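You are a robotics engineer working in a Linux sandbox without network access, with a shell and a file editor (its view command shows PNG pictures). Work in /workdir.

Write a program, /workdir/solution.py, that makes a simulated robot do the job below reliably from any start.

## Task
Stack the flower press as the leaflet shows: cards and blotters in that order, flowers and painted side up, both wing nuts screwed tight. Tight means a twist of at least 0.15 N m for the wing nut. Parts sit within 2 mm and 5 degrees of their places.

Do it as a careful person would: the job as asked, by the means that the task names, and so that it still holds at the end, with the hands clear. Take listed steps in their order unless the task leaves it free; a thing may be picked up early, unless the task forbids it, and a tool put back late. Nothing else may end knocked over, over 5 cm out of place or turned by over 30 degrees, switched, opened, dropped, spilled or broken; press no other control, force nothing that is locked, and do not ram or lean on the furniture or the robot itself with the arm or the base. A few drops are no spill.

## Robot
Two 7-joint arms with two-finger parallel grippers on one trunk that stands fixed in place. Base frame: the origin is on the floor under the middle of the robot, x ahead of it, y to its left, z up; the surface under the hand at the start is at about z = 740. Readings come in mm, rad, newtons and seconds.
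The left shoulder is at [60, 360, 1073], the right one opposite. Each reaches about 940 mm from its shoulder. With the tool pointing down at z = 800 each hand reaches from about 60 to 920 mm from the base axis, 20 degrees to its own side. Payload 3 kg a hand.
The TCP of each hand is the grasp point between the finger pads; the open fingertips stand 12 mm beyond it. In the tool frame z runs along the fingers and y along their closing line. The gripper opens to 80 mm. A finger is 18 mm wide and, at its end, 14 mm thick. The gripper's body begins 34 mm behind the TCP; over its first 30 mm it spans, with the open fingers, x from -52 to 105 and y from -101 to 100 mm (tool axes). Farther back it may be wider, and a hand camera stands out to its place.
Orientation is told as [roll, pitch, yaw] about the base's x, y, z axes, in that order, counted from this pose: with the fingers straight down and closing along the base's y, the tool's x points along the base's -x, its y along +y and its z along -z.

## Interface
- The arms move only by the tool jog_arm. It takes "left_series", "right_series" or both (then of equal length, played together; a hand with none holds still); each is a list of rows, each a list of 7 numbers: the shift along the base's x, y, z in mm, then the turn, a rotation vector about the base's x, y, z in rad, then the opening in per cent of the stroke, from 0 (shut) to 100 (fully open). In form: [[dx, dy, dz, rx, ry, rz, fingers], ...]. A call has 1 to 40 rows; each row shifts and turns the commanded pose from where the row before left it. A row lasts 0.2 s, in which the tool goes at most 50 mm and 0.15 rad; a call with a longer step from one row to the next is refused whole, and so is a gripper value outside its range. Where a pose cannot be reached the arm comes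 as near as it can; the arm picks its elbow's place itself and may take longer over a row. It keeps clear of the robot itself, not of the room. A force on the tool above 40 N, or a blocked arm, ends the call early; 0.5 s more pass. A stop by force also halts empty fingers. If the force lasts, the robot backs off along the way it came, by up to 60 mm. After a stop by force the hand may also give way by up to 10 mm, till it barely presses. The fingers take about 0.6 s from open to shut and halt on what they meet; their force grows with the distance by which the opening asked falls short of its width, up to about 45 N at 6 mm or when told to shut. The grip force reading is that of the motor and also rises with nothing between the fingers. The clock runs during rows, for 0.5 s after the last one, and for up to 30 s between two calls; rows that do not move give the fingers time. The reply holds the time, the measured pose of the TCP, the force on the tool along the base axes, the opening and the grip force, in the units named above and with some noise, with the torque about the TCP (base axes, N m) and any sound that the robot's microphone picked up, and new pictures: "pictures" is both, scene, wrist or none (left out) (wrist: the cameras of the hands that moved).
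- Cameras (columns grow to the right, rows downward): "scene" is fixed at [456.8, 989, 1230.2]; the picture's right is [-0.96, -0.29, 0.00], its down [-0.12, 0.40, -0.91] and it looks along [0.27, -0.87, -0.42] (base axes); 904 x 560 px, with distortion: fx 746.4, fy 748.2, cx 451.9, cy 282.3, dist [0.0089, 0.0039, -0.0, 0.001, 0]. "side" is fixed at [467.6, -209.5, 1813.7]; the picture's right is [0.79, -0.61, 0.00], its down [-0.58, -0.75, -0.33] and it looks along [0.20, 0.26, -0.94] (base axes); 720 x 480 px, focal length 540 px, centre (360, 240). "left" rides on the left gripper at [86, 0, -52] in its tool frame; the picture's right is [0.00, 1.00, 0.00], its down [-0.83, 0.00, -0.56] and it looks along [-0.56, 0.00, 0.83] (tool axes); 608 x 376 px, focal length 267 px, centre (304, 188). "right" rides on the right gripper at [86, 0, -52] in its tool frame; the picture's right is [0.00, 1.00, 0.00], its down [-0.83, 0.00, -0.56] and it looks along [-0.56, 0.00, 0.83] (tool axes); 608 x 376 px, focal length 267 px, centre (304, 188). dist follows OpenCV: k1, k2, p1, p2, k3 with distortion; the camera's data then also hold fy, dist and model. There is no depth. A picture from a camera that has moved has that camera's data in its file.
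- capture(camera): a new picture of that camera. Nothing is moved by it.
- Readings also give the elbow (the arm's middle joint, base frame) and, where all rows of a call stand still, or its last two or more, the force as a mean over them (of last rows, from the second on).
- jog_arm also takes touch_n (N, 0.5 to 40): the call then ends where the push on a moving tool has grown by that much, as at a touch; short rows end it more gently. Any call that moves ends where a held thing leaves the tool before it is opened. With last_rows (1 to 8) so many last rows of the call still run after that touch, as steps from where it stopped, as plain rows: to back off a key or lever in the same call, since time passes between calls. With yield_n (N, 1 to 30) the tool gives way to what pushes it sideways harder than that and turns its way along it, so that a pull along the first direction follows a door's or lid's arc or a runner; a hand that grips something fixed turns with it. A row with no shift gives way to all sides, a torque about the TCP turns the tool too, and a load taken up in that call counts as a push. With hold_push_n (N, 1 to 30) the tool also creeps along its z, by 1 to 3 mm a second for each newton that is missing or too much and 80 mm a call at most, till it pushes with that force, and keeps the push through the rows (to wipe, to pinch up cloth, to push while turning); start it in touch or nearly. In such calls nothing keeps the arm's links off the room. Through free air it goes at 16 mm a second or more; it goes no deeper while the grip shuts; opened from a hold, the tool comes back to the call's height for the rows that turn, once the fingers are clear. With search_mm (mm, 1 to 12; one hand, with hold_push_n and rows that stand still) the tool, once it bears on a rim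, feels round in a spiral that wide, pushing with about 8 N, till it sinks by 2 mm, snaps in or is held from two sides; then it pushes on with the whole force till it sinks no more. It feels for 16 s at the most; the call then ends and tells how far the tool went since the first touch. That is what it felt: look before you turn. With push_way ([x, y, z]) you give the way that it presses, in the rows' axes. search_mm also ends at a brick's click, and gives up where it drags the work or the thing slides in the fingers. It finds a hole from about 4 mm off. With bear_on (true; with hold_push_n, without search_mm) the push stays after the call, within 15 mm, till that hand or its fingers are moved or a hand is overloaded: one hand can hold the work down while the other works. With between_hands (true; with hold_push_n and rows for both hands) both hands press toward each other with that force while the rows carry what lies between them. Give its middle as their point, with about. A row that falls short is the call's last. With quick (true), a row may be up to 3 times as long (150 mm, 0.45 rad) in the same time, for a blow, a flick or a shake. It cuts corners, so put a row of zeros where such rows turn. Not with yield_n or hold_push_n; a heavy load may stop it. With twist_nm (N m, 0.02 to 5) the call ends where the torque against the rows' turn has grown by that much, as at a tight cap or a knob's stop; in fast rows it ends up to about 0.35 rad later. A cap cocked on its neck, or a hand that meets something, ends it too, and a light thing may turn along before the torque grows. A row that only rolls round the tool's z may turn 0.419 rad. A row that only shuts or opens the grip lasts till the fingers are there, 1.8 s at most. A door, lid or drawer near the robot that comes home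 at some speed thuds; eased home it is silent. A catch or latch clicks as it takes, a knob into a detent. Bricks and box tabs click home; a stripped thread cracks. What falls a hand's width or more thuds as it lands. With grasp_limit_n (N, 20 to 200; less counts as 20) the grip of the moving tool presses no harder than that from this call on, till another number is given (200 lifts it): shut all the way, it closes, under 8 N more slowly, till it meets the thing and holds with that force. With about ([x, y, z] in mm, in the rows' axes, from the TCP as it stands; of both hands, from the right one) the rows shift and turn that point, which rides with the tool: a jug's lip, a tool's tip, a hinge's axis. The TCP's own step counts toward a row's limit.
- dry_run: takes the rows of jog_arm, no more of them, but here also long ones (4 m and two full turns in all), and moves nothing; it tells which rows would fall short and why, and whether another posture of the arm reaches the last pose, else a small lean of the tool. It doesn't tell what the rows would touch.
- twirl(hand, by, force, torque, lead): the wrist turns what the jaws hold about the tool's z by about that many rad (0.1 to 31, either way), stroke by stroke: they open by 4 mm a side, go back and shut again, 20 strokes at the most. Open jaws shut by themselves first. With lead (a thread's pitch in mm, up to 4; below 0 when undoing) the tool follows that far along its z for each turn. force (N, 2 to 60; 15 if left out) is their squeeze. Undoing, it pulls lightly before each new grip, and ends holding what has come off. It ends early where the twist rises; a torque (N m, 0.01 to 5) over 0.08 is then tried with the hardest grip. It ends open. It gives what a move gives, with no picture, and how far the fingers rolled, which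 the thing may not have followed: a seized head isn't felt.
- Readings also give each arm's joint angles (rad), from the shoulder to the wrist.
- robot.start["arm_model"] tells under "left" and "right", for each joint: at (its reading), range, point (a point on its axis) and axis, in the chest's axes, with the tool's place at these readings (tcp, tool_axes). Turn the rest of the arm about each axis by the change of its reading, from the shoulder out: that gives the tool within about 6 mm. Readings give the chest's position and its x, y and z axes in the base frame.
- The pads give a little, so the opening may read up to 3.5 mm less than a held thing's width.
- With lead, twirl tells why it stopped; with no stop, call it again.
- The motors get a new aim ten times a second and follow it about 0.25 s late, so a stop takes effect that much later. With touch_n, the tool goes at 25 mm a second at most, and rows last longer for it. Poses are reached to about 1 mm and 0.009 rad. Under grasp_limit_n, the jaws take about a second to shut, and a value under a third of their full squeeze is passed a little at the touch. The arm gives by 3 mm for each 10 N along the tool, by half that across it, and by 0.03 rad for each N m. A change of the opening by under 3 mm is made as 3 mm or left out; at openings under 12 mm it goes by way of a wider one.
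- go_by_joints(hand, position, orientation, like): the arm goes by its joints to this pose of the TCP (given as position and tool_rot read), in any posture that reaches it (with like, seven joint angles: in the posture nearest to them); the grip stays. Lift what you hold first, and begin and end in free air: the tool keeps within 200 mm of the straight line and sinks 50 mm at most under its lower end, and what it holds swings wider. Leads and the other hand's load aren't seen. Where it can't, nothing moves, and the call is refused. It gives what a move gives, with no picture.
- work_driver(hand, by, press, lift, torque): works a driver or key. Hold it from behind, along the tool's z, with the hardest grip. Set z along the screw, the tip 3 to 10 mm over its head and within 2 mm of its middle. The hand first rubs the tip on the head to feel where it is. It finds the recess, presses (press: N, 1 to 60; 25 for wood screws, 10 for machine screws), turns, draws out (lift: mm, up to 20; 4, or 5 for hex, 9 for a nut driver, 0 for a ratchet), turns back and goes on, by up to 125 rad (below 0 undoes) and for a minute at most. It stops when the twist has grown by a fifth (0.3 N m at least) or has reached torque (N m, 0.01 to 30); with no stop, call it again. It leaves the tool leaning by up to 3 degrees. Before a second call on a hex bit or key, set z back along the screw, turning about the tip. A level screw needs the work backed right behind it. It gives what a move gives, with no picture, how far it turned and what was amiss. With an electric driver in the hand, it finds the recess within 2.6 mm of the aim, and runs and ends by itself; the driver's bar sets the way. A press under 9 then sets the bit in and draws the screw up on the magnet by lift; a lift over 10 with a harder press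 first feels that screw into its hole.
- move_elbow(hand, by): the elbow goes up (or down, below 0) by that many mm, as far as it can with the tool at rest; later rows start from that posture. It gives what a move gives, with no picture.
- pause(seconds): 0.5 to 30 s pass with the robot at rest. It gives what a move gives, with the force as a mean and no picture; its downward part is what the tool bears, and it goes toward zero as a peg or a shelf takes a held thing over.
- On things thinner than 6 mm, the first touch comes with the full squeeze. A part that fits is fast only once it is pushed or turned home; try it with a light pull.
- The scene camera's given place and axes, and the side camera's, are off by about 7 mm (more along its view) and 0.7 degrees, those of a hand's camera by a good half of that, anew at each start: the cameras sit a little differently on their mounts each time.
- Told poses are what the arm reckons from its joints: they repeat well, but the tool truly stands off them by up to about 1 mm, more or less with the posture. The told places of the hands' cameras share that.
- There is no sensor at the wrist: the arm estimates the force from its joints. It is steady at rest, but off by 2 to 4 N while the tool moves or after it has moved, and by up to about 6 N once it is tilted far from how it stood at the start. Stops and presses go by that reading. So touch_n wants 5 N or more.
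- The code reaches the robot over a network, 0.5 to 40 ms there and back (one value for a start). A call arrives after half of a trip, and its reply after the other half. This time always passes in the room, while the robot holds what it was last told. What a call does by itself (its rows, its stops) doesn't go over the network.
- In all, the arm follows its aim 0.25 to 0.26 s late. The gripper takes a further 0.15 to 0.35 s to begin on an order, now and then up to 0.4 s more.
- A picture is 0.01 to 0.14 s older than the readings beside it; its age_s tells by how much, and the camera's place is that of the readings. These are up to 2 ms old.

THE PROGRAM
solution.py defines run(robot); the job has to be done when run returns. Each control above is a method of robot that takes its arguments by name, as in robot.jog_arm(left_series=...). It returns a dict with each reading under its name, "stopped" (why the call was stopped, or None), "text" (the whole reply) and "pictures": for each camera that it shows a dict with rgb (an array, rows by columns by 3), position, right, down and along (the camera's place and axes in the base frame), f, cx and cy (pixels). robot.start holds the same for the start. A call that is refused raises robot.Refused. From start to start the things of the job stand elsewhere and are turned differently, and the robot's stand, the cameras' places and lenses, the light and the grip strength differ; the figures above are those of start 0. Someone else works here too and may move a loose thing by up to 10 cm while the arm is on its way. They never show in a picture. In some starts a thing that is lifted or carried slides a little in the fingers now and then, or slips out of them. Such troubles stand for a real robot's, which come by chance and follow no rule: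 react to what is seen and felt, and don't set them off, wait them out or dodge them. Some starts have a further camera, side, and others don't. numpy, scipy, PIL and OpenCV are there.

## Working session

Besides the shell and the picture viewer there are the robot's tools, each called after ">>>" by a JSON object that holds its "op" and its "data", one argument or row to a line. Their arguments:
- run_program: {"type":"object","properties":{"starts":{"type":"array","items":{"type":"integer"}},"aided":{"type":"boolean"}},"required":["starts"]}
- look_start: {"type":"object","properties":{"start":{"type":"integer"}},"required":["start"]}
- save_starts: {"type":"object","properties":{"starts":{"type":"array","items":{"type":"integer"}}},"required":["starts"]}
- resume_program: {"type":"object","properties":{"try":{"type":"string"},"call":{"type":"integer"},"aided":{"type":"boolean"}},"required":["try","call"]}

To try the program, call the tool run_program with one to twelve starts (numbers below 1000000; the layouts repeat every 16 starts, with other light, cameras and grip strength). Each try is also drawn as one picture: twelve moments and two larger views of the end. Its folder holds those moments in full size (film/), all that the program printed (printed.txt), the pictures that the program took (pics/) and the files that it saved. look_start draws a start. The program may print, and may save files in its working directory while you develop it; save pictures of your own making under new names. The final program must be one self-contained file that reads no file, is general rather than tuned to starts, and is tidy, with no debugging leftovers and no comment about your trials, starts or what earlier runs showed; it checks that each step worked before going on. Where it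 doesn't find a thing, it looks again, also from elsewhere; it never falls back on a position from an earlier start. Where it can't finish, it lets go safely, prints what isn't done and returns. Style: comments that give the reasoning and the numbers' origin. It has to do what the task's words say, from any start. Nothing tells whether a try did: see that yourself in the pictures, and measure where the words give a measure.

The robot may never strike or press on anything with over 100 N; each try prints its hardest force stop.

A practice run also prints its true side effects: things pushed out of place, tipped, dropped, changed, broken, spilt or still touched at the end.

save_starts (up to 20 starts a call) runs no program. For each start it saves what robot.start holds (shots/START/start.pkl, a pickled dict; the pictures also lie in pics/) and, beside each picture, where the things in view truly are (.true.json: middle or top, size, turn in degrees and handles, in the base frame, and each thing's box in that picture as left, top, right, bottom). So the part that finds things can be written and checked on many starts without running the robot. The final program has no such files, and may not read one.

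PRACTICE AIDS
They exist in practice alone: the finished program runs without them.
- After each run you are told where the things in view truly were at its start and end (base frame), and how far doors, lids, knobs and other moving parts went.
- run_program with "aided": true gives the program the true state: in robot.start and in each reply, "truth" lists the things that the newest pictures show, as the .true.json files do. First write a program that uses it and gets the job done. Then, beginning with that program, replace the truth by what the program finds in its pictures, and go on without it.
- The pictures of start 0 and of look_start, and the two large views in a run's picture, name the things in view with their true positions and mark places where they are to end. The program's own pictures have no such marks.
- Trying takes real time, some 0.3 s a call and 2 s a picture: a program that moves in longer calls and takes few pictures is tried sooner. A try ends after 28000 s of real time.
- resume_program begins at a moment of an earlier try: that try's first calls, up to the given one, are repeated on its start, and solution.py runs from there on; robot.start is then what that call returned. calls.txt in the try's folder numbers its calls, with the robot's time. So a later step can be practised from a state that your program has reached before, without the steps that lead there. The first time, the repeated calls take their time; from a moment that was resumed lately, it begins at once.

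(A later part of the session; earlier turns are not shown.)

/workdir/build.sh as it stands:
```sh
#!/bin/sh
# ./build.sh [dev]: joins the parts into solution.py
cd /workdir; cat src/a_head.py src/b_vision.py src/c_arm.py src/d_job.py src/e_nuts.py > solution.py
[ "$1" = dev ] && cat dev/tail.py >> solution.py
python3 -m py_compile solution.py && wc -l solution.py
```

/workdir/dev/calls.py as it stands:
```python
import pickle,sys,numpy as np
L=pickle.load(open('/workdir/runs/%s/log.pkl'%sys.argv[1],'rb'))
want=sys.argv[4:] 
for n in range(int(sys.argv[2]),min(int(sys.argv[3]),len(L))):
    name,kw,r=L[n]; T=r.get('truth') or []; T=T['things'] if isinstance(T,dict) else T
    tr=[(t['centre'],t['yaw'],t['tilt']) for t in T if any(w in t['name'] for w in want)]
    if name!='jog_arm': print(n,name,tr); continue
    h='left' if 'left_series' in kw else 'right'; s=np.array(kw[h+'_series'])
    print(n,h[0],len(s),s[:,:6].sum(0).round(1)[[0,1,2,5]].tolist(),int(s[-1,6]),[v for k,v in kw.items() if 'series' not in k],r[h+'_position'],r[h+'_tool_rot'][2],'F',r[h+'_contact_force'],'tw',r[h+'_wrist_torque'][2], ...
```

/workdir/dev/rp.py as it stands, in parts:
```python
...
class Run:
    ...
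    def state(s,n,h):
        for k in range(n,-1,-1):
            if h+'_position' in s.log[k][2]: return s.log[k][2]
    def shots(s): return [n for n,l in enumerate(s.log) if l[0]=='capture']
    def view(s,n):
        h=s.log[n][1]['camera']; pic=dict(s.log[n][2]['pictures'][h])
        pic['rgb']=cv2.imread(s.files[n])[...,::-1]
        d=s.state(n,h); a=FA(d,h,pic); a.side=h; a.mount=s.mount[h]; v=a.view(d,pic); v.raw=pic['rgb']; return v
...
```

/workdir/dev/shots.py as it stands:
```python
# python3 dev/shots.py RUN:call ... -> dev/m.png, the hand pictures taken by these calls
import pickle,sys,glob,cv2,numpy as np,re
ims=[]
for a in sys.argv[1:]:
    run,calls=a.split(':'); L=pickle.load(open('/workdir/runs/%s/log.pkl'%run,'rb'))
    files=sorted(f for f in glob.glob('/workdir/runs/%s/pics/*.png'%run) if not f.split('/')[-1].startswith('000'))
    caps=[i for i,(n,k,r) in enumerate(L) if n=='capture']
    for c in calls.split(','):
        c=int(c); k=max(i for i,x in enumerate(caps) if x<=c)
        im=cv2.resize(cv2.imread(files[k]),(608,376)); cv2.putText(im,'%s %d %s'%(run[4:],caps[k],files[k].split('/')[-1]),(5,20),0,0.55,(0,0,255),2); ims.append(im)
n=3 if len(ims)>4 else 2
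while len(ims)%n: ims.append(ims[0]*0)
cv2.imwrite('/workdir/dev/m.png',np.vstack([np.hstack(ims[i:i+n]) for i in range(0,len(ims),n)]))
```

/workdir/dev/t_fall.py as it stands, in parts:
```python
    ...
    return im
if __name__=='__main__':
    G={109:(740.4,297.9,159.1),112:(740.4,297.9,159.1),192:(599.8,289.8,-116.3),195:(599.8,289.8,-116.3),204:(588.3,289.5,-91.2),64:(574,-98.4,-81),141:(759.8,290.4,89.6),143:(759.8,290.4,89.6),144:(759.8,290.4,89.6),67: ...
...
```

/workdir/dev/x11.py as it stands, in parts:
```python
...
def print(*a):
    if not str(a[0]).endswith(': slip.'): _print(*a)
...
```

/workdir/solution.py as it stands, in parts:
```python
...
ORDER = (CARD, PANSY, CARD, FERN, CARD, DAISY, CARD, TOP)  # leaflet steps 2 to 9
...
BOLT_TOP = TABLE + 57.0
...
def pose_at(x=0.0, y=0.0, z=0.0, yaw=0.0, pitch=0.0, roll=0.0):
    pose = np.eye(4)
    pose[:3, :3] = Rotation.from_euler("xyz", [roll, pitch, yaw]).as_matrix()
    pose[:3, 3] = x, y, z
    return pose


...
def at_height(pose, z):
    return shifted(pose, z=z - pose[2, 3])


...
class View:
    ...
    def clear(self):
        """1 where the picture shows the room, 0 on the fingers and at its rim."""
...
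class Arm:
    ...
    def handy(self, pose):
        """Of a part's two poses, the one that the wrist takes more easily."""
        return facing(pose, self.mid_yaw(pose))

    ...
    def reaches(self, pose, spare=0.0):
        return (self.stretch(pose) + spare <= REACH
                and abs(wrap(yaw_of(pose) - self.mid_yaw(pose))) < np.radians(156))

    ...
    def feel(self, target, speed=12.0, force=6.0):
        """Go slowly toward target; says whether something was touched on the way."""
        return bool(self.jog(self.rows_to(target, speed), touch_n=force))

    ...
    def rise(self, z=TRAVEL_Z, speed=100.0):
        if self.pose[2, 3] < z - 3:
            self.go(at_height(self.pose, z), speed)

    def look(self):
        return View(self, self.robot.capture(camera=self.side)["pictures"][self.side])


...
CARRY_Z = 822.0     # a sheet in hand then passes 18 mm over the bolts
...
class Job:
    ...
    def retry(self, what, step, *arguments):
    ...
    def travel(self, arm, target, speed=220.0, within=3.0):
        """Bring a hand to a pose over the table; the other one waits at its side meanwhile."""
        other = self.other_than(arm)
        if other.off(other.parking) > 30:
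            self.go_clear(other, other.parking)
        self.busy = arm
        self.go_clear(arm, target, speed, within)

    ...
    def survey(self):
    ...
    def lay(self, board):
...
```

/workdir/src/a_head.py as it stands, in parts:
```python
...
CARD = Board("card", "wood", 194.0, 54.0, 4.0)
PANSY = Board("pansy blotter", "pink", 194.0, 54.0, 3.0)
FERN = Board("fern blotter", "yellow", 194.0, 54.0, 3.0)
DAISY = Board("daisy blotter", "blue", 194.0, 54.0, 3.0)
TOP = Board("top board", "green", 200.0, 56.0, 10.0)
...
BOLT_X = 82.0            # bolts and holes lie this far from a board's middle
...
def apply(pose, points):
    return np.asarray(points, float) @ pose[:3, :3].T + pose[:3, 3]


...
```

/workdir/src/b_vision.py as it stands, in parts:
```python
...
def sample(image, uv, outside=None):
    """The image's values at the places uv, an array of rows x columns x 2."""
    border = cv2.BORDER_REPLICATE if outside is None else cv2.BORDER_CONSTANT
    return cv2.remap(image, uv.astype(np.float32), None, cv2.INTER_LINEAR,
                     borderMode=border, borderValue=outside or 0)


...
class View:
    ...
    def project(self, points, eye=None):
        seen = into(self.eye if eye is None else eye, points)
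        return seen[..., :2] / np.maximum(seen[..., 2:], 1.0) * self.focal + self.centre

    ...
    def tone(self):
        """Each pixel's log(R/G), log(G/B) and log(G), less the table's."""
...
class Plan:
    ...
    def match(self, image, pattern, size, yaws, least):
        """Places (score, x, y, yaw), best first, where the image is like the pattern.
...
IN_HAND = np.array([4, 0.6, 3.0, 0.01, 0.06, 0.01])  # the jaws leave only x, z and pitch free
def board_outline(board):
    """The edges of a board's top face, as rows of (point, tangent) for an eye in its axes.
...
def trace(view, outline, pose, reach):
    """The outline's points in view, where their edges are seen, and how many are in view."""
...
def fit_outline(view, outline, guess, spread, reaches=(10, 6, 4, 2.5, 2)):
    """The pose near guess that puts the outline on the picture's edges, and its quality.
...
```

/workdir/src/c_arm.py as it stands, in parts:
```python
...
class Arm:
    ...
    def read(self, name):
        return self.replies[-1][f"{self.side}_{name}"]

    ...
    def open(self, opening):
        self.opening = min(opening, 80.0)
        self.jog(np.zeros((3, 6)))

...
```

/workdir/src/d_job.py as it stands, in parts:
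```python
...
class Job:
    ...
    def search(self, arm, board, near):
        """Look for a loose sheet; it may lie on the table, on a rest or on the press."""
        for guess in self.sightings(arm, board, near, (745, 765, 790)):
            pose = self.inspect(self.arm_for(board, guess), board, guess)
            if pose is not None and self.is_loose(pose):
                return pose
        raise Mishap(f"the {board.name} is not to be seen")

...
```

>>> {"op": "run_program", "data": {
  "starts": [0,4,6,7,10,13],
  "aided": true
}}

```text
start 0: the program ran to its end; ended at 262 s after 161 calls; force stops 1, the hardest at 40 N; side effects: none; picture: runs/060_start0/film.png
truly, at the start (base frame, mm): press base middle [632.0, 134.0, 768.0], turned -67.0 degrees; press card middle [595.0, 379.0, 756.0], turned -79.0 degrees; pansy blotter middle [713.0, -140.0, 755.0], turned -84.0 degrees; press card middle [679.0, 398.0, 756.0], turned -78.0 degrees; fern blotter middle [541.0, -152.0, 755.0], turned -85.0 degrees; press card middle [763.0, 416.0, 756.0], turned -77.0 degrees; daisy blotter middle [627.0, -146.0, 755.0], turned -87.0 degrees; press card middle [847.0, 435.0, 756.0], turned -76.0 degrees; top board middle [799.0, -134.0, 759.0], turned -86.0 degrees; wing nut middle [737.0, 39.0, 750.0], turned 9.0 degrees; wing nut middle [788.0, 105.0, 750.0], turned -30.0 degrees; drying rest middle [670.0, -143.0, 747.0], turned -86.0 degrees; drying rest middle [721.0, 407.0, 747.0], turned -77.0 degrees
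truly, at the end (base frame, mm): press base middle [607.0, 207.0, 768.0], turned -62.0 degrees; press card middle [606.0, 207.0, 754.0], turned -62.0 degrees; pansy blotter middle [684.0, 147.0, 752.0], turned -67.0 degrees; press card middle [679.0, 398.0, 756.0], turned -78.0 degrees; fern blotter middle [541.0, -152.0, 755.0], turned -85.0 degrees; press card middle [763.0, 416.0, 756.0], turned -77.0 degrees; daisy blotter middle [627.0, -146.0, 755.0], turned -87.0 degrees; press card middle [847.0, 435.0, 756.0], turned -76.0 degrees; top board middle [799.0, -134.0, 759.0], turned -86.0 degrees; wing nut middle [737.0, 39.0, 750.0], turned 9.0 degrees; wing nut middle [788.0, 105.0, 750.0], turned -30.0 degrees; drying rest middle [721.0, 407.0, 747.0], turned -77.0 degrees; drying rest middle [670.0, -143.0, 747.0], turned -86.0 degrees
DROP 48 1 card s1.0 d2 at [-11.0, -2.0] z799 yaw -3 tilt 0
DROP 104 2 pansy s1.0 d-26 at [-7.0, -46.0] z754 yaw -1 tilt 29
Trying again to lay the pansy blotter: there is no room to get at the pansy blotter.
Trying again to lay the pansy blotter: there is no room to get at the pansy blotter.
Trying again to lay the pansy blotter: the left arm was stopped: stopped in row 4 (left hand): the force on the tool passed its limit at 40 N (the readings are from after the stop); the commanded pose is now the measured one.
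Trying again to lay the pansy blotter: there is no room to get at the pansy blotter.
Trying again to lay the pansy blotter: there is no room to get at the pansy blotter.
Trying again to lay the pansy blotter: there is no room to get at the pansy blotter.
TROUBLE could not lay the pansy blotter
END t=262 calls=162

start 4: the program ran to its end; ended at 465 s after 306 calls; force stops 0; side effects: none; picture: runs/060_start4/film.png
truly, at the start (base frame, mm): press base middle [703.0, 131.0, 768.0], turned -69.0 degrees; press card middle [633.0, 431.0, 756.0], turned -103.0 degrees; pansy blotter middle [812.0, -190.0, 755.0], turned -99.0 degrees; press card middle [718.0, 414.0, 756.0], turned -102.0 degrees; fern blotter middle [643.0, -158.0, 755.0], turned -100.0 degrees; press card middle [802.0, 398.0, 756.0], turned -101.0 degrees; daisy blotter middle [727.0, -174.0, 755.0], turned -102.0 degrees; press card middle [886.0, 381.0, 756.0], turned -100.0 degrees; top board middle [896.0, -207.0, 759.0], turned -101.0 degrees; wing nut middle [573.0, 117.0, 750.0], turned -22.0 degrees; wing nut middle [662.0, -11.0, 750.0], turned 54.0 degrees; drying rest middle [769.0, -182.0, 747.0], turned -101.0 degrees; drying rest middle [760.0, 406.0, 747.0], turned -101.0 degrees
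truly, at the end (base frame, mm): press base middle [646.0, 122.0, 768.0], turned -69.0 degrees; press card middle [646.0, 123.0, 754.0], turned -69.0 degrees; pansy blotter middle [645.0, 122.0, 757.0], turned 111.0 degrees; press card middle [645.0, 122.0, 761.0], turned -69.0 degrees; fern blotter middle [682.0, 129.0, 757.0], turned -69.0 degrees; press card middle [802.0, 398.0, 756.0], turned -101.0 degrees; daisy blotter middle [727.0, -175.0, 755.0], turned -102.0 degrees; press card middle [887.0, 381.0, 756.0], turned -100.0 degrees; top board middle [896.0, -207.0, 759.0], turned -101.0 degrees; wing nut middle [573.0, 117.0, 750.0], turned -22.0 degrees; wing nut middle [662.0, -11.0, 750.0], turned 54.0 degrees; drying rest middle [760.0, 406.0, 747.0], turned -101.0 degrees
DROP 63 1 card s1.0 d1 at [-5.0, -0.0] z799 yaw 1 tilt 0
DROP 123 2 pansy s1.0 d8 at [10.0, 12.0] z781 yaw -1 tilt 64
Trying again to lay the pansy blotter: it hangs askew in the fingers.
DROP 199 3 card s1.0 d7 at [-3.0, -10.0] z784 yaw -0 tilt 66
DROP 254 4 fern  s1.0 d-16 at [-6.0, -37.0] z757 yaw -1 tilt 36
Trying again to lay the fern blotter: there is no room to get at the fern blotter.
Trying again to lay the fern blotter: there is no room to get at the fern blotter.
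Trying again to lay the fern blotter: there is no room to get at the fern blotter.
Trying again to lay the fern blotter: there is no room to get at the fern blotter.
Trying again to lay the fern blotter: there is no room to get at the fern blotter.
Trying again to lay the fern blotter: there is no room to get at the fern blotter.
TROUBLE could not lay the fern blotter
END t=465 calls=307

start 6: the program ran to its end; ended at 517 s after 331 calls; force stops 0; side effects: none; picture: runs/060_start6/film.png
truly, at the start (base frame, mm): press base middle [556.0, 189.0, 768.0], turned -78.0 degrees; press card middle [530.0, 418.0, 756.0], turned -81.0 degrees; pansy blotter middle [766.0, -108.0, 755.0], turned -90.0 degrees; press card middle [615.0, 433.0, 756.0], turned -80.0 degrees; fern blotter middle [594.0, -103.0, 755.0], turned -91.0 degrees; press card middle [699.0, 449.0, 756.0], turned -79.0 degrees; daisy blotter middle [680.0, -106.0, 755.0], turned -93.0 degrees; press card middle [784.0, 465.0, 756.0], turned -78.0 degrees; top board middle [852.0, -111.0, 759.0], turned -92.0 degrees; wing nut middle [702.0, 295.0, 750.0], turned -141.0 degrees; wing nut middle [693.0, 159.0, 750.0], turned -120.0 degrees; drying rest middle [657.0, 441.0, 747.0], turned -79.0 degrees; drying rest middle [723.0, -107.0, 747.0], turned -92.0 degrees
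truly, at the end (base frame, mm): press base middle [558.0, 185.0, 768.0], turned -78.0 degrees; press card middle [558.0, 184.0, 754.0], turned 102.0 degrees; pansy blotter middle [558.0, 184.0, 757.0], turned -78.0 degrees; press card middle [559.0, 185.0, 761.0], turned -78.0 degrees; fern blotter middle [559.0, 185.0, 764.0], turned -78.0 degrees; press card middle [699.0, 449.0, 756.0], turned -79.0 degrees; daisy blotter middle [680.0, -106.0, 755.0], turned -93.0 degrees; press card middle [784.0, 465.0, 756.0], turned -78.0 degrees; top board middle [852.0, -111.0, 759.0], turned -92.0 degrees; wing nut middle [702.0, 295.0, 750.0], turned -141.0 degrees; wing nut middle [693.0, 159.0, 750.0], turned -120.0 degrees; drying rest middle [657.0, 441.0, 747.0], turned -79.0 degrees
DROP 46 1 card s1.0 d-2 at [-14.0, 13.0] z778 yaw 1 tilt 68
DROP 104 2 pansy s1.0 d-27 at [-20.0, -31.0] z755 yaw -1 tilt 28
Trying again to lay the pansy blotter: there is no room to get at the pansy blotter.
Trying again to lay the pansy blotter: there is no room to get at the pansy blotter.
Trying again to lay the pansy blotter: there is no room to get at the pansy blotter.
Trying again to lay the pansy blotter: there is no room to get at the pansy blotter.
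Trying again to lay the pansy blotter: there is no room to get at the pansy blotter.
DROP 223 3 card s1.0 d-1 at [-3.0, 2.0] z799 yaw 3 tilt 0
DROP 278 4 fern  s1.0 d-1 at [7.0, 0.0] z798 yaw 4 tilt 0
END t=517 calls=332

start 7: the program ran to its end; ended at 438 s after 303 calls; force stops 0; side effects: none; picture: runs/060_start7/film.png
truly, at the start (base frame, mm): press base middle [608.0, 223.0, 768.0], turned 6.0 degrees; press card middle [504.0, 424.0, 756.0], turned -90.0 degrees; pansy blotter middle [680.0, -115.0, 755.0], turned -84.0 degrees; press card middle [590.0, 426.0, 756.0], turned -89.0 degrees; fern blotter middle [509.0, -129.0, 755.0], turned -84.0 degrees; press card middle [676.0, 428.0, 756.0], turned -88.0 degrees; daisy blotter middle [594.0, -122.0, 755.0], turned -86.0 degrees; press card middle [762.0, 430.0, 756.0], turned -87.0 degrees; top board middle [766.0, -107.0, 759.0], turned -85.0 degrees; wing nut middle [728.0, 72.0, 750.0], turned -61.0 degrees; wing nut middle [763.0, 183.0, 750.0], turned 42.0 degrees; drying rest middle [637.0, -118.0, 747.0], turned -85.0 degrees; drying rest middle [633.0, 427.0, 747.0], turned -89.0 degrees; leaflet middle [959.0, 254.0, 873.0], turned -98.0 degrees
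truly, at the end (base frame, mm): press base middle [579.0, 194.0, 768.0], turned 6.0 degrees; press card middle [578.0, 194.0, 754.0], turned 6.0 degrees; pansy blotter middle [578.0, 194.0, 757.0], turned -174.0 degrees; press card middle [579.0, 194.0, 761.0], turned 6.0 degrees; fern blotter middle [579.0, 194.0, 764.0], turned -174.0 degrees; press card middle [676.0, 428.0, 756.0], turned -88.0 degrees; daisy blotter middle [594.0, -122.0, 755.0], turned -86.0 degrees; press card middle [762.0, 430.0, 756.0], turned -87.0 degrees; top board middle [766.0, -107.0, 759.0], turned -85.0 degrees; wing nut middle [728.0, 72.0, 750.0], turned -61.0 degrees; wing nut middle [763.0, 183.0, 750.0], turned 42.0 degrees; drying rest middle [633.0, 427.0, 747.0], turned -89.0 degrees
DROP 61 1 card s1.0 d7 at [-27.0, 20.0] z754 yaw -12 tilt 0
DROP 129 2 pansy s1.0 d-4 at [-19.0, -4.0] z782 yaw 4 tilt 15
DROP 186 3 card s1.0 d4 at [-12.0, 49.0] z753 yaw -1 tilt 158
DROP 259 4 fern  s1.0 d0 at [-5.0, -0.0] z798 yaw 3 tilt 0
END t=438 calls=304

start 10: the program ran to its end; ended at 350 s after 225 calls; force stops 0; side effects: none; picture: runs/060_start10/film.png
truly, at the start (base frame, mm): press base middle [718.0, 78.0, 768.0], turned 150.0 degrees; press card middle [577.0, 293.0, 756.0], turned -91.0 degrees; pansy blotter middle [724.0, -235.0, 755.0], turned -75.0 degrees; press card middle [663.0, 294.0, 756.0], turned -90.0 degrees; fern blotter middle [557.0, -275.0, 755.0], turned -75.0 degrees; press card middle [749.0, 295.0, 756.0], turned -89.0 degrees; daisy blotter middle [641.0, -255.0, 755.0], turned -77.0 degrees; press card middle [835.0, 296.0, 756.0], turned -88.0 degrees; top board middle [808.0, -214.0, 759.0], turned -76.0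 degrees; wing nut middle [627.0, -91.0, 750.0], turned -64.0 degrees; wing nut middle [547.0, -54.0, 750.0], turned 97.0 degrees; drying rest middle [706.0, 294.0, 747.0], turned -89.0 degrees; drying rest middle [683.0, -245.0, 747.0], turned -76.0 degrees
truly, at the end (base frame, mm): press base middle [670.0, 72.0, 768.0], turned 145.0 degrees; press card middle [670.0, 72.0, 754.0], turned -35.0 degrees; pansy blotter middle [685.0, 76.0, 781.0], turned -35.0 degrees; press card middle [663.0, 294.0, 756.0], turned -90.0 degrees; fern blotter middle [557.0, -275.0, 755.0], turned -75.0 degrees; press card middle [749.0, 295.0, 756.0], turned -89.0 degrees; daisy blotter middle [641.0, -255.0, 755.0], turned -77.0 degrees; press card middle [835.0, 296.0, 756.0], turned -88.0 degrees; top board middle [808.0, -214.0, 759.0], turned -76.0 degrees; wing nut middle [627.0, -91.0, 750.0], turned -64.0 degrees; wing nut middle [547.0, -54.0, 750.0], turned 97.0 degrees; drying rest middle [706.0, 294.0, 747.0], turned -89.0 degrees
Trying again to base: it slipped out of the fingers.
DROP 65 1 card s1.0 d-3 at [-8.0, 54.0] z748 yaw 2 tilt 168
DROP 125 2 pansy s1.0 d-11 at [-10.0, -12.0] z781 yaw 0 tilt 65
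Trying again to lay the pansy blotter: the pansy blotter is not to be seen.
Trying again to lay the pansy blotter: the pansy blotter is not to be seen.
Trying again to lay the pansy blotter: the pansy blotter is not to be seen.
Trying again to lay the pansy blotter: the pansy blotter is not to be seen.
Trying again to lay the pansy blotter: the pansy blotter is not to be seen.
Trying again to lay the pansy blotter: the pansy blotter is not to be seen.
TROUBLE could not lay the pansy blotter
END t=350 calls=226

start 13: the program ran to its end; ended at 509 s after 344 calls; force stops 0; side effects: none; picture: runs/060_start13/film.png
truly, at the start (base frame, mm): press base middle [547.0, 71.0, 768.0], turned -128.0 degrees; press card middle [508.0, 316.0, 756.0], turned -102.0 degrees; pansy blotter middle [796.0, -224.0, 755.0], turned -97.0 degrees; press card middle [592.0, 300.0, 756.0], turned -101.0 degrees; fern blotter middle [625.0, -200.0, 755.0], turned -97.0 degrees; press card middle [677.0, 285.0, 756.0], turned -100.0 degrees; daisy blotter middle [710.0, -212.0, 755.0], turned -99.0 degrees; press card middle [762.0, 270.0, 756.0], turned -99.0 degrees; top board middle [881.0, -237.0, 759.0], turned -98.0 degrees; wing nut middle [693.0, 13.0, 750.0], turned -117.0 degrees; wing nut middle [729.0, -68.0, 750.0], turned 101.0 degrees; drying rest middle [635.0, 293.0, 747.0], turned -100.0 degrees; leaflet middle [960.0, 137.0, 873.0], turned -90.0 degrees; drying rest middle [753.0, -218.0, 747.0], turned -98.0 degrees
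truly, at the end (base frame, mm): press base middle [548.0, 73.0, 768.0], turned -128.0 degrees; press card middle [548.0, 73.0, 754.0], turned -128.0 degrees; pansy blotter middle [548.0, 74.0, 757.0], turned -128.0 degrees; press card middle [548.0, 73.0, 761.0], turned -128.0 degrees; fern blotter middle [547.0, 73.0, 764.0], turned -128.0 degrees; press card middle [686.0, 295.0, 756.0], turned -105.0 degrees; daisy blotter middle [710.0, -212.0, 755.0], turned -99.0 degrees; press card middle [769.0, 272.0, 756.0], turned -105.0 degrees; top board middle [881.0, -237.0, 759.0], turned -98.0 degrees; wing nut middle [693.0, 13.0, 750.0], turned -117.0 degrees; wing nut middle [729.0, -68.0, 750.0], turned 101.0 degrees; drying rest middle [645.0, 307.0, 747.0], turned -106.0 degrees
DROP 48 1 card s1.0 d21 at [-23.0, -29.0] z754 yaw 1 tilt 0
DROP 107 2 pansy s1.0 d0 at [-6.0, -0.0] z798 yaw 4 tilt 0
DROP 167 3 card s1.0 d26 at [18.0, -34.0] z756 yaw 0 tilt 33
DROP 248 4 fern  s1.0 d2 at [5.0, 52.0] z748 yaw 0 tilt 14
END t=509 calls=345
```

```bash
cd /workdir; grep -A34 "DROP 104" runs/060_start0/trace.txt | cut -c1-130; echo; grep -A7 "DROP 125" runs/060_start10/trace.txt | cut -c1-130; echo; grep -A14 "DROP 167" runs/060_start13/trace.txt | cut -c1-130; python3 dev/shots.py 060_start10:131,133 060_start0:110,112
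```

```text
DROP 104 2 pansy s1.0 d-26 at [-7.0, -46.0] z754 yaw -1 tilt 29
[108 t163] measure_stack right pansy blotter None
[112 t168] find_leaning (677.9,146.2,753.6 y-69.2 t28.7) [ -6. -47. -43.]
Trying again to lay the pansy blotter: there is no room to get at the pansy blotter.
[116 t178] measure_stack right pansy blotter None
[120 t182] find_leaning (677.8,146.3,753.4 y-69.1 t28.9) [ -6. -47. -44.]
Trying again to lay the pansy blotter: there is no room to get at the pansy blotter.
[124 t192] measure_stack right pansy blotter None
[128 t197] find_leaning False
[131 t206] measure_board pansy blotter (678.0,144.7,756.0 y-68.9 t24.1)
[133 t207] measure_board pansy blotter (677.7,144.5,755.7 y-69.1 t28.6)
[133 t207] free_grips []
Trying again to lay the pansy blotter: the left arm was stopped: stopped in row 4 (left hand): the force on the tool passed its li
[145 t228] find_leaning (681.2,155.2,747.6 y-67.5 t23.9) [  1. -54. -49.]
Trying again to lay the pansy blotter: there is no room to get at the pansy blotter.
[151 t241] find_leaning (683.8,147.7,752.1 y-67.2 t24.3) [ -7. -53. -45.]
Trying again to lay the pansy blotter: there is no room to get at the pansy blotter.
[157 t254] find_leaning (683.7,147.5,752.2 y-67.2 t24.3) [ -7. -53. -45.]
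Trying again to lay the pansy blotter: there is no room to get at the pansy blotter.
TROUBLE could not lay the pansy blotter
END t=262 calls=162

DROP 125 2 pansy s1.0 d-11 at [-10.0, -12.0] z781 yaw 0 tilt 65
[129 t191] measure_stack right pansy blotter None
[133 t196] find_leaning False
[135 t199] measure_board pansy blotter None
Trying again to lay the pansy blotter: the pansy blotter is not to be seen.
[145 t218] measure_stack right pansy blotter None
[149 t223] find_leaning False
[151 t227] measure_board pansy blotter None

DROP 167 3 card s1.0 d26 at [18.0, -34.0] z756 yaw 0 tilt 33
[171 t249] measure_stack left card None
[175 t254] find_leaning (586.0,63.4,757.8 y-127.6 t33.4) [ 18. -35. -39.]
[182 t272] drag_clear (629.3,38.4,744.0 y-127.6 t0.0)
[186 t278] find_leaning False
[188 t282] measure_board card (614.7,43.4,743.9 y-128.0 t0.1)
[190 t283] measure_board card (615.0,42.9,743.7 y-128.0 t0.2)
[190 t283] free_grips []
[197 t299] drag_clear (658.3,67.9,744.0 y-128.0 t0.0)
[199 t302] measure_board card (656.0,64.7,743.7 y-128.0 t0.2)
[199 t302] free_grips [40, 80, -80]
[210 t319] measure_stack left pansy blotter (547.1,70.9,758.8 y-128.3 t0.0)
[212 t322] measure_board card (592.1,298.3,758.4 y-102.1 t0.2)
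[220 t333] measure_held (10.6,0.2,-3.5 y-0.2 t0.1) was (10.7,-0.1,-3.1 y-0.3 t0.3)
[233 t346] measure_stack left card (547.1,71.0,762.8 y-128.2 t0.0)
```

View /workdir/dev/m.png

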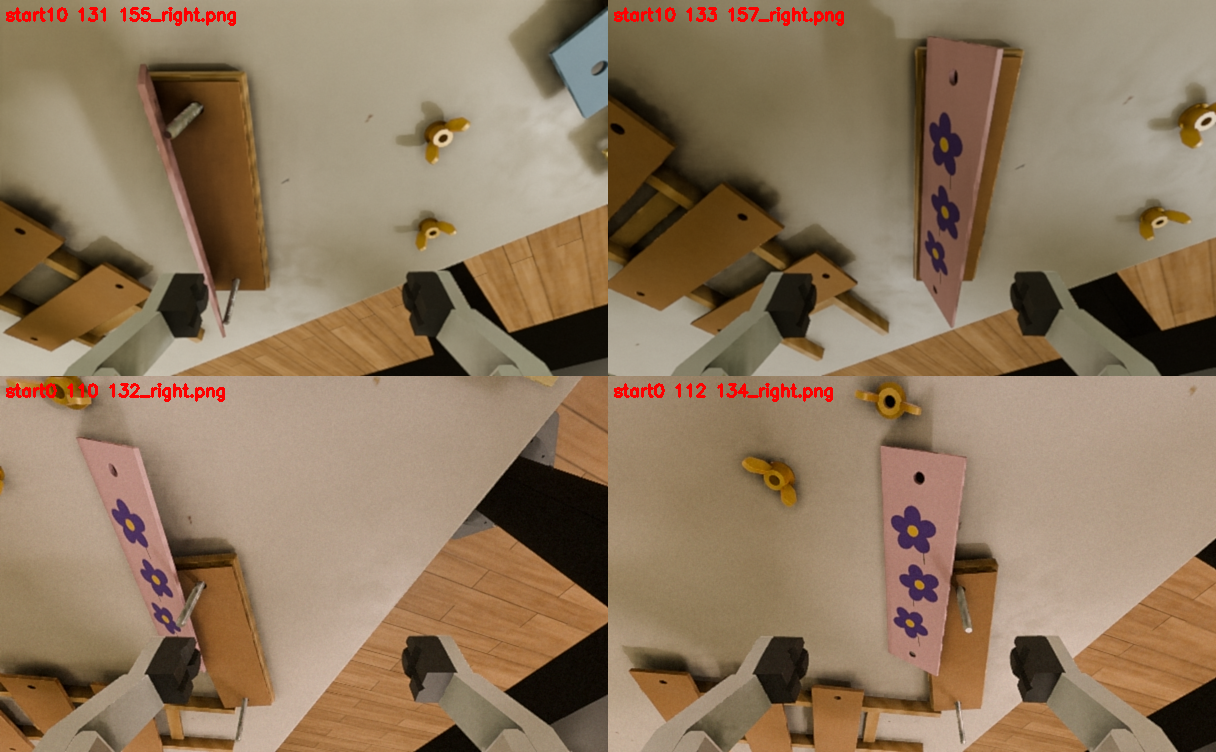

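```bash
cd /workdir && cat > dev/moves.py <<'E'
# when did a named thing move, by the truth in the log
import pickle,sys,numpy as np
L=pickle.load(open('/workdir/runs/%s/log.pkl'%sys.argv[1],'rb')); last=None; seen=0
for n,(name,kw,r) in enumerate(L):
    T=r.get('truth') or []; T=T['things'] if isinstance(T,dict) else T
    t=[t for t in T if sys.argv[2] in t['name']]
    if t:
        c=np.r_[t[0]['centre'],t[0]['yaw']]
        if last is None or abs(c-last).max()>3: print('calls',seen,'->',n,c); last=c
        if name=='capture': seen=n
E
python3 dev/moves.py 060_start0 base; python3 dev/calls.py 060_start0 84 106 base | cut -c1-200; grep -B14 "DROP 104" runs/060_start0/trace.txt | cut -c1-130; sed -n 1,25p dev/t_moved.py
```

```text
calls 0 -> 0 [632. 134. 768. -67.]
calls 97 -> 102 [607. 208. 768. -63.]
84 l 8 [0.0, 0.0, -12.0, 0.0] 0 [6.0] [628.8, 139.8, 794.2] -1.178 F [0.4, 0.7, 1.0] tw 0.13 w 53.1  ([632, 134, 768], -67, 0)
85 capture [([632.0, 134.0, 768.0], -67.0, 0)]
86 l 7 [0.0, 0.0, -28.7, 0.0] 0 [8] [628.7, 140.0, 765.9] -1.178 F [0.6, 0.0, 0.7] tw 0.08 w 53.1  ([632, 134, 768], -67, 0)
87 l 3 [0.0, 0.0, 0.0, 0.0] 80 [] [628.7, 140.0, 765.9] -1.178 F [0.7, 0.0, 0.8] tw 0.08 w 64.2  ([632, 134, 768], -67, 0)
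88 l 5 [0.0, 0.0, 69.1, 0.0] 80 [] [628.5, 140.4, 835.0] -1.178 F [0.7, -0.3, 0.8] tw 0.09 w 64.2  ([632, 134, 768], -67, 0)
89 l 2 [0.3, -0.1, 0.0, -0.0] 85 [] [628.6, 140.2, 835.0] -1.18 F [1.1, -0.2, 0.9] tw -0.16 w 68.1  ([632, 134, 768], -67, 0)
90 capture [([632.0, 134.0, 768.0], -67.0, 0)]
91 capture [([632.0, 134.0, 768.0], -67.0, 0)]
92 l 11 [-198.6, 339.8, 145.0, -0.4] 85 [] [429.4, 480.4, 978.8] -1.573 F [1.1, -0.4, 0.3] tw -0.06 w 68.1  ([632, 134, 768], -67, 0)
93 r 16 [206.1, 602.2, -145.4, 0.4] 85 [] [635.0, 120.3, 834.7] 1.96 F [-0.2, 0.1, -1.7] tw 0.01 w 68.1  ([632, 134, 768], -67, 0)
94 capture [([632.0, 134.0, 768.0], -67.0, 0)]
95 r 8 [78.3, -272.8, 0.3, -0.3] 85 [] [714.3, -152.6, 835.2] 1.682 F [0.3, 0.5, -1.6] tw -0.06 w 68.1  ([632, 134, 768], -67, 0)
96 capture [([632.0, 134.0, 768.0], -67.0, 0)]
97 capture [([632.0, 134.0, 768.0], -67.0, 0)]
98 r 4 [-0.5, 0.1, -50.0, -0.0] 85 [] [713.7, -152.5, 784.9] 1.665 F [-1.1, -0.5, 0.5] tw 0.06 w 68.1  ([632, 134, 768], -67, 0)
99 r 6 [0.1, 0.0, -23.7, 0.0] 85 [6.0] [713.8, -152.6, 761.7] 1.665 F [-0.2, -0.3, -0.5] tw 0.04 w 68.1  ([632, 134, 768], -67, 0)
100 r 3 [0.0, 0.0, 0.0, 0.0] 0 [20] [713.9, -152.6, 761.7] 1.665 F [0.1, -0.2, -0.7] tw 0.05 w 53.4  ([632, 134, 768], -67, 0)
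101 r 7 [0.0, 0.0, 60.3, 0.0] 0 [] [713.9, -152.6, 821.6] 1.665 F [-0.6, -0.9, 0.7] tw 0.0 w 53.1  ([632, 134, 768], -67, 0)
102 r 11 [-52.0, 278.6, 0.4, 0.2] 0 [] [662.0, 126.7, 821.5] 1.881 F [0.4, -0.8, 0.2] tw 0.15 w 53.1  ([607, 208, 768], -63, 0)
103 r 3 [0.0, 0.0, 0.0, 0.0] 100 [] [662.0, 126.6, 821.6] 1.881 F [0.6, -1.0, 0.4] tw 0.18 w 80.0  ([607, 208, 768], -63, 0)
104 r 4 [0.0, 0.0, 0.0, 0.0] 100 [] [662.0, 126.6, 821.5] 1.881 F [0.5, -1.0, 0.4] tw 0.16 w 80.0  ([607, 208, 768], -63, 0)
105 capture [([607.0, 208.0, 768.0], -63.0, 0)]
[41 t71] measure_board card (595.8,378.4,757.5 y-79.0 t0.2)
DROP 48 1 card s1.0 d2 at [-11.0, -2.0] z799 yaw -3 tilt 0
[52 t86] measure_stack left card None
[56 t90] find_leaning False
[58 t94] measure_board card (637.5,123.3,800.3 y-69.6 t0.4)
[58 t94] free_grips [-8, 40, -45, 80, -80]
[70 t113] measure_stack left base (631.7,133.2,752.0 y-67.5 t0.0)
[72 t115] measure_board card (594.8,375.4,757.3 y-77.8 t0.3)
[79 t126] measure_held (7.6,0.2,-1.3 y-0.1 t0.9) was (7.9,0.0,-2.5 y0.1 t0.3)
[90 t138] measure_stack left card (631.7,133.3,756.0 y-67.5 t0.0)
[91 t138] STEP lay the pansy blotter
[94 t145] measure_stack right card (631.7,134.0,756.0 y112.5 t0.0)
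[96 t148] measure_board pansy blotter (712.6,-140.0,757.2 y95.6 t0.1)
[97 t148] shows_flowers True
DROP 104 2 pansy s1.0 d-26 at [-7.0, -46.0] z754 yaw -1 tilt 29
import pickle,glob,sys,numpy as np
for d in sorted(glob.glob('/workdir/runs/%s_start*'%sys.argv[1])):
    try: L=pickle.load(open(d+'/log.pkl','rb'))
    except: continue
    first=None; out=[]
    for n,(name,kw,r) in enumerate(L):
        T=r.get('truth')
        if not T: continue
        T=T['things'] if isinstance(T,dict) else T
        if first is None: first=T; seen=[(t['name'],t['centre']) for t in T]
        for t in T:
            if not any(a==t['name'] and np.hypot(b[0]-t['centre'][0],b[1]-t['centre'][1])<8 for a,b in seen):
                seen.append((t['name'],t['centre']))
                if t['centre'][2]<770 and ('base' in t['name'] or 'nut' in t['name'] or 'rest' in t['name'] or abs(t['foot_top_z'][0]-754)<1): out.append('%d %s %s'%(n,t['name'],t['centre']))
    print(d[-12:],out)
```

```bash
cd /workdir && python3 - <<'E'
import glob,re,numpy as np
n=0
for d in sorted(glob.glob('runs/*/trace.txt')):
    L=open(d).read().split('\n'); last=None; site=False
    if not any('survey' in l for l in L): continue
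    n+=1
    for l in L:
        if 'choose_site' in l: site='False' not in l
        m=re.match(r'\[(\d+) t(\d+)\] measure_stack (\w+) (.*) \(([-\d.]+),([-\d.]+)',l)
        if m:
            p=np.array([float(m[5]),float(m[6])])
            if last is not None and np.linalg.norm(p-last)>20 and not site: print(d[5:-10],'call',m[1],'t',m[2],m[4],(p-last).round())
            last=p
print(n,'runs')
E
grep -h "Trying again" runs/*/printed.txt | sed 's/.*: //' | cut -c1-50 | sort | uniq -c | sort -rn | head -24
```

```text
017_start19 call 364 t 645 top board [35. 74.]
017_start23 call 384 t 673 top board [ 8. 28.]
020_start15 call 97 t 186 card [20. 10.]
87 runs
     66 it slipped out of the fingers.
     34 slip.
     29 the fingers missed the card.
     25 it hangs askew in the fingers.
     22 the nut is not where it was.
     20 the right arm can't get there.
     18 the press is not to be seen.
     16 there is no room to get at the pansy blotter.
      9 the fingers missed the pansy blotter.
      8 the fingers missed the nut.
      7 there is no free place for the nut.
      7 its holes don't go over the bolts.
      6 there is no room to get at the fern blotter.
      6 the pansy blotter is not to be seen.
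      6 it can't be measured in the hand.
      5 the fingers missed the fern blotter.
      5 the card doesn't lie flat on the stack.
      4 the card can't be got at.
      3 the fingers missed the daisy blotter.
      2 there is no room to take the nut.
      2 the left arm can't get there.
      2 the card is not to be seen.
      2 it lay face down, and has been turned over.
      1 the nut has not stayed on the bolt.
```

```bash
cd /workdir && cat > dev/x12.py <<'E'

import random
_N = []
_thread = Job.thread
def _t(j, arm, board):
    # pictures of the held sheet at threading height, beside the bolts
    press = arm.handy(j.press)
    for _ in range(3):
        a, d = _rnd.uniform(-60, 60), _rnd.choice((-1, 1)) * _rnd.uniform(55, 90)
        if _ == 0: a, d = _rnd.uniform(-40, 40), _rnd.choice((-1, 1)) * _rnd.uniform(8, 20)
        over = at_height(press, BOLT_TOP - 8 + board.thick + 14 * (_ == 0)) @ pose_at(a, d) @ np.linalg.inv(j.held)
        if not arm.reaches(over): continue
        j.travel(arm, at_height(over, CARRY_Z), 150); arm.feel(over, speed=25); arm.look()
        _N.append((len(_R.log) - 1, board.name, j.held, over[2, 3])); pickle.dump(_N, open('neg.pkl', 'wb'))
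        arm.rise(CARRY_Z)
    return _thread(j, arm, board)
Job.thread = _t
def _run(robot):
    global _rnd
    _rnd = random.Random(str(robot.start['left_position'])); _N.clear()
    j = Job(robot); j.survey(); j.retry('base', j.settle_base)
    for board in ORDER: j.lay(board)
E
./build.sh dev && cat dev/x12.py >> solution.py && python3 -m py_compile solution.py; cat dev/off.py | head -30
```

```text
1972 solution.py
# offline helpers: the vision part with a stand-in for the arm
import pickle,json,glob,sys,time
exec(open('/workdir/src/a_head.py').read()+open('/workdir/src/b_vision.py').read())
np.set_printoptions(precision=2,suppress=True,linewidth=170)
def hand_pose(d,h): 
    r,p,y=d[h+'_tool_rot']; return pose_at(*d[h+'_position'],y,p,r)
def told(pic):
    e=np.eye(4); e[:3,:3]=Rotation.from_matrix(np.array([pic['right'],pic['down'],pic['along']]).T).as_matrix(); e[:3,3]=pic['position']; return e
class FA:
    def __init__(s,d,h,pic): s.h=h; s.set(d); s.mount=np.linalg.inv(s.pose)@told(pic)
    def set(s,d): s.pose=hand_pose(d,s.h); s.width=d[s.h+'_grip_width']
    def view(s,d,pic): s.set(d); return View(s,pic)
def truth(r):
    T=r['truth']; return T['things'] if isinstance(T,dict) else T
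def ps(p): return '(%.1f,%.1f,%.1f y%.1f t%.1f)'%(*p[:3,3],np.degrees(yaw_of(p)),np.degrees(tilt_of(p)))
def draw(view,outline,pose,im=None,col=(0,255,255)):
    im=view.rgb.astype('u1').copy() if im is None else im
    rows=outline(into(pose,view.eye[:3,3]))
    for u,v in view.project(apply(pose,rows[:,:3])):
        if 0<=u<607 and 0<=v<375: im[int(round(v)),int(round(u))]=col
    return im
```

>>> {"op": "run_program", "data": {
  "starts": [6,7,13],
  "aided": true
}}

```text
start 6: the program ran to its end; ended at 432 s after 333 calls; force stops 0; side effects: none; picture: runs/061_start6/film.png
truly, at the start (base frame, mm): press base middle [556.0, 189.0, 768.0], turned -78.0 degrees; press card middle [530.0, 418.0, 756.0], turned -81.0 degrees; pansy blotter middle [766.0, -108.0, 755.0], turned -90.0 degrees; press card middle [615.0, 433.0, 756.0], turned -80.0 degrees; fern blotter middle [594.0, -103.0, 755.0], turned -91.0 degrees; press card middle [699.0, 449.0, 756.0], turned -79.0 degrees; daisy blotter middle [680.0, -106.0, 755.0], turned -93.0 degrees; press card middle [784.0, 465.0, 756.0], turned -78.0 degrees; top board middle [852.0, -111.0, 759.0], turned -92.0 degrees; wing nut middle [702.0, 295.0, 750.0], turned -141.0 degrees; wing nut middle [693.0, 159.0, 750.0], turned -120.0 degrees; drying rest middle [657.0, 441.0, 747.0], turned -79.0 degrees; drying rest middle [723.0, -107.0, 747.0], turned -92.0 degrees
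truly, at the end (base frame, mm): press base middle [557.0, 189.0, 768.0], turned -78.0 degrees; press card middle [556.0, 189.0, 754.0], turned -78.0 degrees; pansy blotter middle [557.0, 189.0, 757.0], turned -78.0 degrees; press card middle [557.0, 188.0, 761.0], turned -78.0 degrees; fern blotter middle [557.0, 189.0, 764.0], turned -78.0 degrees; press card middle [557.0, 189.0, 767.0], turned -78.0 degrees; daisy blotter middle [556.0, 189.0, 771.0], turned -78.0 degrees; press card middle [557.0, 189.0, 774.0], turned -78.0 degrees; top board middle [556.0, 189.0, 781.0], turned -78.0 degrees; wing nut middle [702.0, 295.0, 750.0], turned -141.0 degrees; wing nut middle [693.0, 159.0, 750.0], turned -120.0 degrees; drying rest middle [657.0, 441.0, 747.0], turned -79.0 degrees; drying rest middle [723.0, -107.0, 747.0], turned -92.0 degrees
END t=432 calls=334

start 7: the program ran to its end; ended at 401 s after 306 calls; force stops 0; side effects: none; picture: runs/061_start7/film.png
truly, at the start (base frame, mm): press base middle [608.0, 223.0, 768.0], turned 6.0 degrees; press card middle [504.0, 424.0, 756.0], turned -90.0 degrees; pansy blotter middle [680.0, -115.0, 755.0], turned -84.0 degrees; press card middle [590.0, 426.0, 756.0], turned -89.0 degrees; fern blotter middle [509.0, -129.0, 755.0], turned -84.0 degrees; press card middle [676.0, 428.0, 756.0], turned -88.0 degrees; daisy blotter middle [594.0, -122.0, 755.0], turned -86.0 degrees; press card middle [762.0, 430.0, 756.0], turned -87.0 degrees; top board middle [766.0, -107.0, 759.0], turned -85.0 degrees; wing nut middle [728.0, 72.0, 750.0], turned -61.0 degrees; wing nut middle [763.0, 183.0, 750.0], turned 42.0 degrees; drying rest middle [637.0, -118.0, 747.0], turned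 -85.0 degrees; drying rest middle [633.0, 427.0, 747.0], turned -89.0 degrees; leaflet middle [959.0, 254.0, 873.0], turned -98.0 degrees
truly, at the end (base frame, mm): press base middle [578.0, 193.0, 768.0], turned 6.0 degrees; press card middle [578.0, 193.0, 754.0], turned 6.0 degrees; pansy blotter middle [578.0, 193.0, 757.0], turned -174.0 degrees; press card middle [578.0, 193.0, 761.0], turned 6.0 degrees; fern blotter middle [579.0, 194.0, 764.0], turned -174.0 degrees; press card middle [578.0, 194.0, 767.0], turned 6.0 degrees; daisy blotter middle [579.0, 194.0, 771.0], turned -174.0 degrees; press card middle [578.0, 193.0, 774.0], turned 6.0 degrees; top board middle [579.0, 194.0, 781.0], turned -174.0 degrees; wing nut middle [728.0, 72.0, 750.0], turned -61.0 degrees; wing nut middle [763.0, 183.0, 750.0], turned 42.0 degrees; drying rest middle [633.0, 427.0, 747.0], turned -89.0 degrees; drying rest middle [637.0, -118.0, 747.0], turned -85.0 degrees; leaflet middle [959.0, 254.0, 873.0], turned -98.0 degrees
END t=400 calls=307

start 13: the program ran to its end; ended at 442 s after 348 calls; force stops 0; side effects: none; picture: runs/061_start13/film.png
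truly, at the start (base frame, mm): press base middle [547.0, 71.0, 768.0], turned -128.0 degrees; press card middle [508.0, 316.0, 756.0], turned -102.0 degrees; pansy blotter middle [796.0, -224.0, 755.0], turned -97.0 degrees; press card middle [592.0, 300.0, 756.0], turned -101.0 degrees; fern blotter middle [625.0, -200.0, 755.0], turned -97.0 degrees; press card middle [677.0, 285.0, 756.0], turned -100.0 degrees; daisy blotter middle [710.0, -212.0, 755.0], turned -99.0 degrees; press card middle [762.0, 270.0, 756.0], turned -99.0 degrees; top board middle [881.0, -237.0, 759.0], turned -98.0 degrees; wing nut middle [693.0, 13.0, 750.0], turned -117.0 degrees; wing nut middle [729.0, -68.0, 750.0], turned 101.0 degrees; drying rest middle [635.0, 293.0, 747.0], turned -100.0 degrees; leaflet middle [960.0, 137.0, 873.0], turned -90.0 degrees; drying rest middle [753.0, -218.0, 747.0], turned -98.0 degrees
truly, at the end (base frame, mm): press base middle [547.0, 71.0, 768.0], turned -128.0 degrees; press card middle [546.0, 70.0, 754.0], turned -128.0 degrees; pansy blotter middle [546.0, 70.0, 757.0], turned -128.0 degrees; press card middle [546.0, 71.0, 761.0], turned -128.0 degrees; fern blotter middle [547.0, 70.0, 764.0], turned -128.0 degrees; press card middle [547.0, 70.0, 767.0], turned -128.0 degrees; daisy blotter middle [546.0, 70.0, 771.0], turned -129.0 degrees; press card middle [547.0, 70.0, 774.0], turned -128.0 degrees; top board middle [547.0, 71.0, 781.0], turned -129.0 degrees; wing nut middle [693.0, 13.0, 750.0], turned -117.0 degrees; wing nut middle [729.0, -68.0, 750.0], turned 101.0 degrees; drying rest middle [635.0, 293.0, 747.0], turned -100.0 degrees; drying rest middle [753.0, -218.0, 747.0], turned -98.0 degrees; leaflet middle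 [960.0, 137.0, 873.0], turned -90.0 degrees
END t=442 calls=349
```

```bash
cd /workdir && cat > dev/t_tip.py <<'E'
from rp import *
B={b.name:b for b in (CARD,PANSY,FERN,DAISY,TOP)}
def cases(name):
    R=Run(name); L=open(R.dir+'/trace.txt').read().split('\n'); out=[]; board=None; sh=R.shots()
    for l in L:
        m=re.search(r'STEP lay the (.*)',l)
        if m: board=B[m[1]]
        m=re.match(r'\[(\d+) t\d+\] measure_held \(([-\d.]+),([-\d.]+),([-\d.]+) y([-\d.]+) t([\d.]+)',l)
        if m and board and float(m[6])<4:
            n=[k for k in sh if k>int(m[1])]
            if not n: continue
            n=n[0]; h=R.log[n][1]['camera']
            if h not in('left','right') or not 790<R.state(n,h)[h+'_position'][2]<808: continue
            out.append((1,n,board,pose_at(*map(float,m.groups()[1:4]),np.radians(float(m[5])))))
    if os.path.exists(R.dir+'/neg.pkl'): out+=[(0,n,B[b],held) for n,b,held,z in pickle.load(open(R.dir+'/neg.pkl','rb'))]
    for ok,n,board,held in out:
        v=R.view(n); now,_=fit_outline(v,board_outline(board),v.hand@held,IN_HAND*(0.1,1,1,1,1,1),(22,14,8,4,2.5,2))
        yield ok,name,n,board,v,now
if __name__=='__main__':
    D=[]
    for d in sorted(glob.glob('/workdir/runs/0[456][0-9]_*/trace.txt')):
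        name=d.split('/')[-2]
        if name[:3] not in ('061','060','058','054','053','044','043'): continue
        try:
            for ok,name,n,board,v,now in cases(name):
                holes=apply(now,[(-BOLT_X,0,-board.thick),(BOLT_X,0,-board.thick)])
                if ok and holes[:,2].max()>BOLT_TOP-4: continue
                c=np.round(v.project(apply(now,(-BOLT_X,0,0)))).astype(int); x0,y0=c[0]-60,max(c[1]-60,0)
                D.append(dict(ok=ok,name=name,n=n,board=board.name,now=now,hand=v.hand,mount=v.arm.mount,focal=v.focal,centre=v.centre-(x0,y0),rgb=v.rgb[y0:y0+120,x0:x0+120].copy(),tone=v.tone[y0:y0+120,x0:x0+120].copy()))
        except Exception as e: print(name,repr(e)[:80])
    pickle.dump(D,open('/workdir/dev/tips.pkl','wb')); print(len(D),sum(d['ok'] for d in D))
    import random; random.seed(1); P=random.sample([d for d in D if d['ok']],36); Q=random.sample([d for d in D if not d['ok']],24)
    ims=[d['rgb'].astype('u1')[10:110,10:110,::-1] for d in P+Q]
    cv2.imwrite('/workdir/dev/m.png',np.vstack([np.hstack(ims[i:i+12]) for i in range(0,60,12)]))
E
cd dev && time python3 t_tip.py
```

```text
270 203
real	0m21.802s
user	0m20.138s
sys	0m1.055s
```

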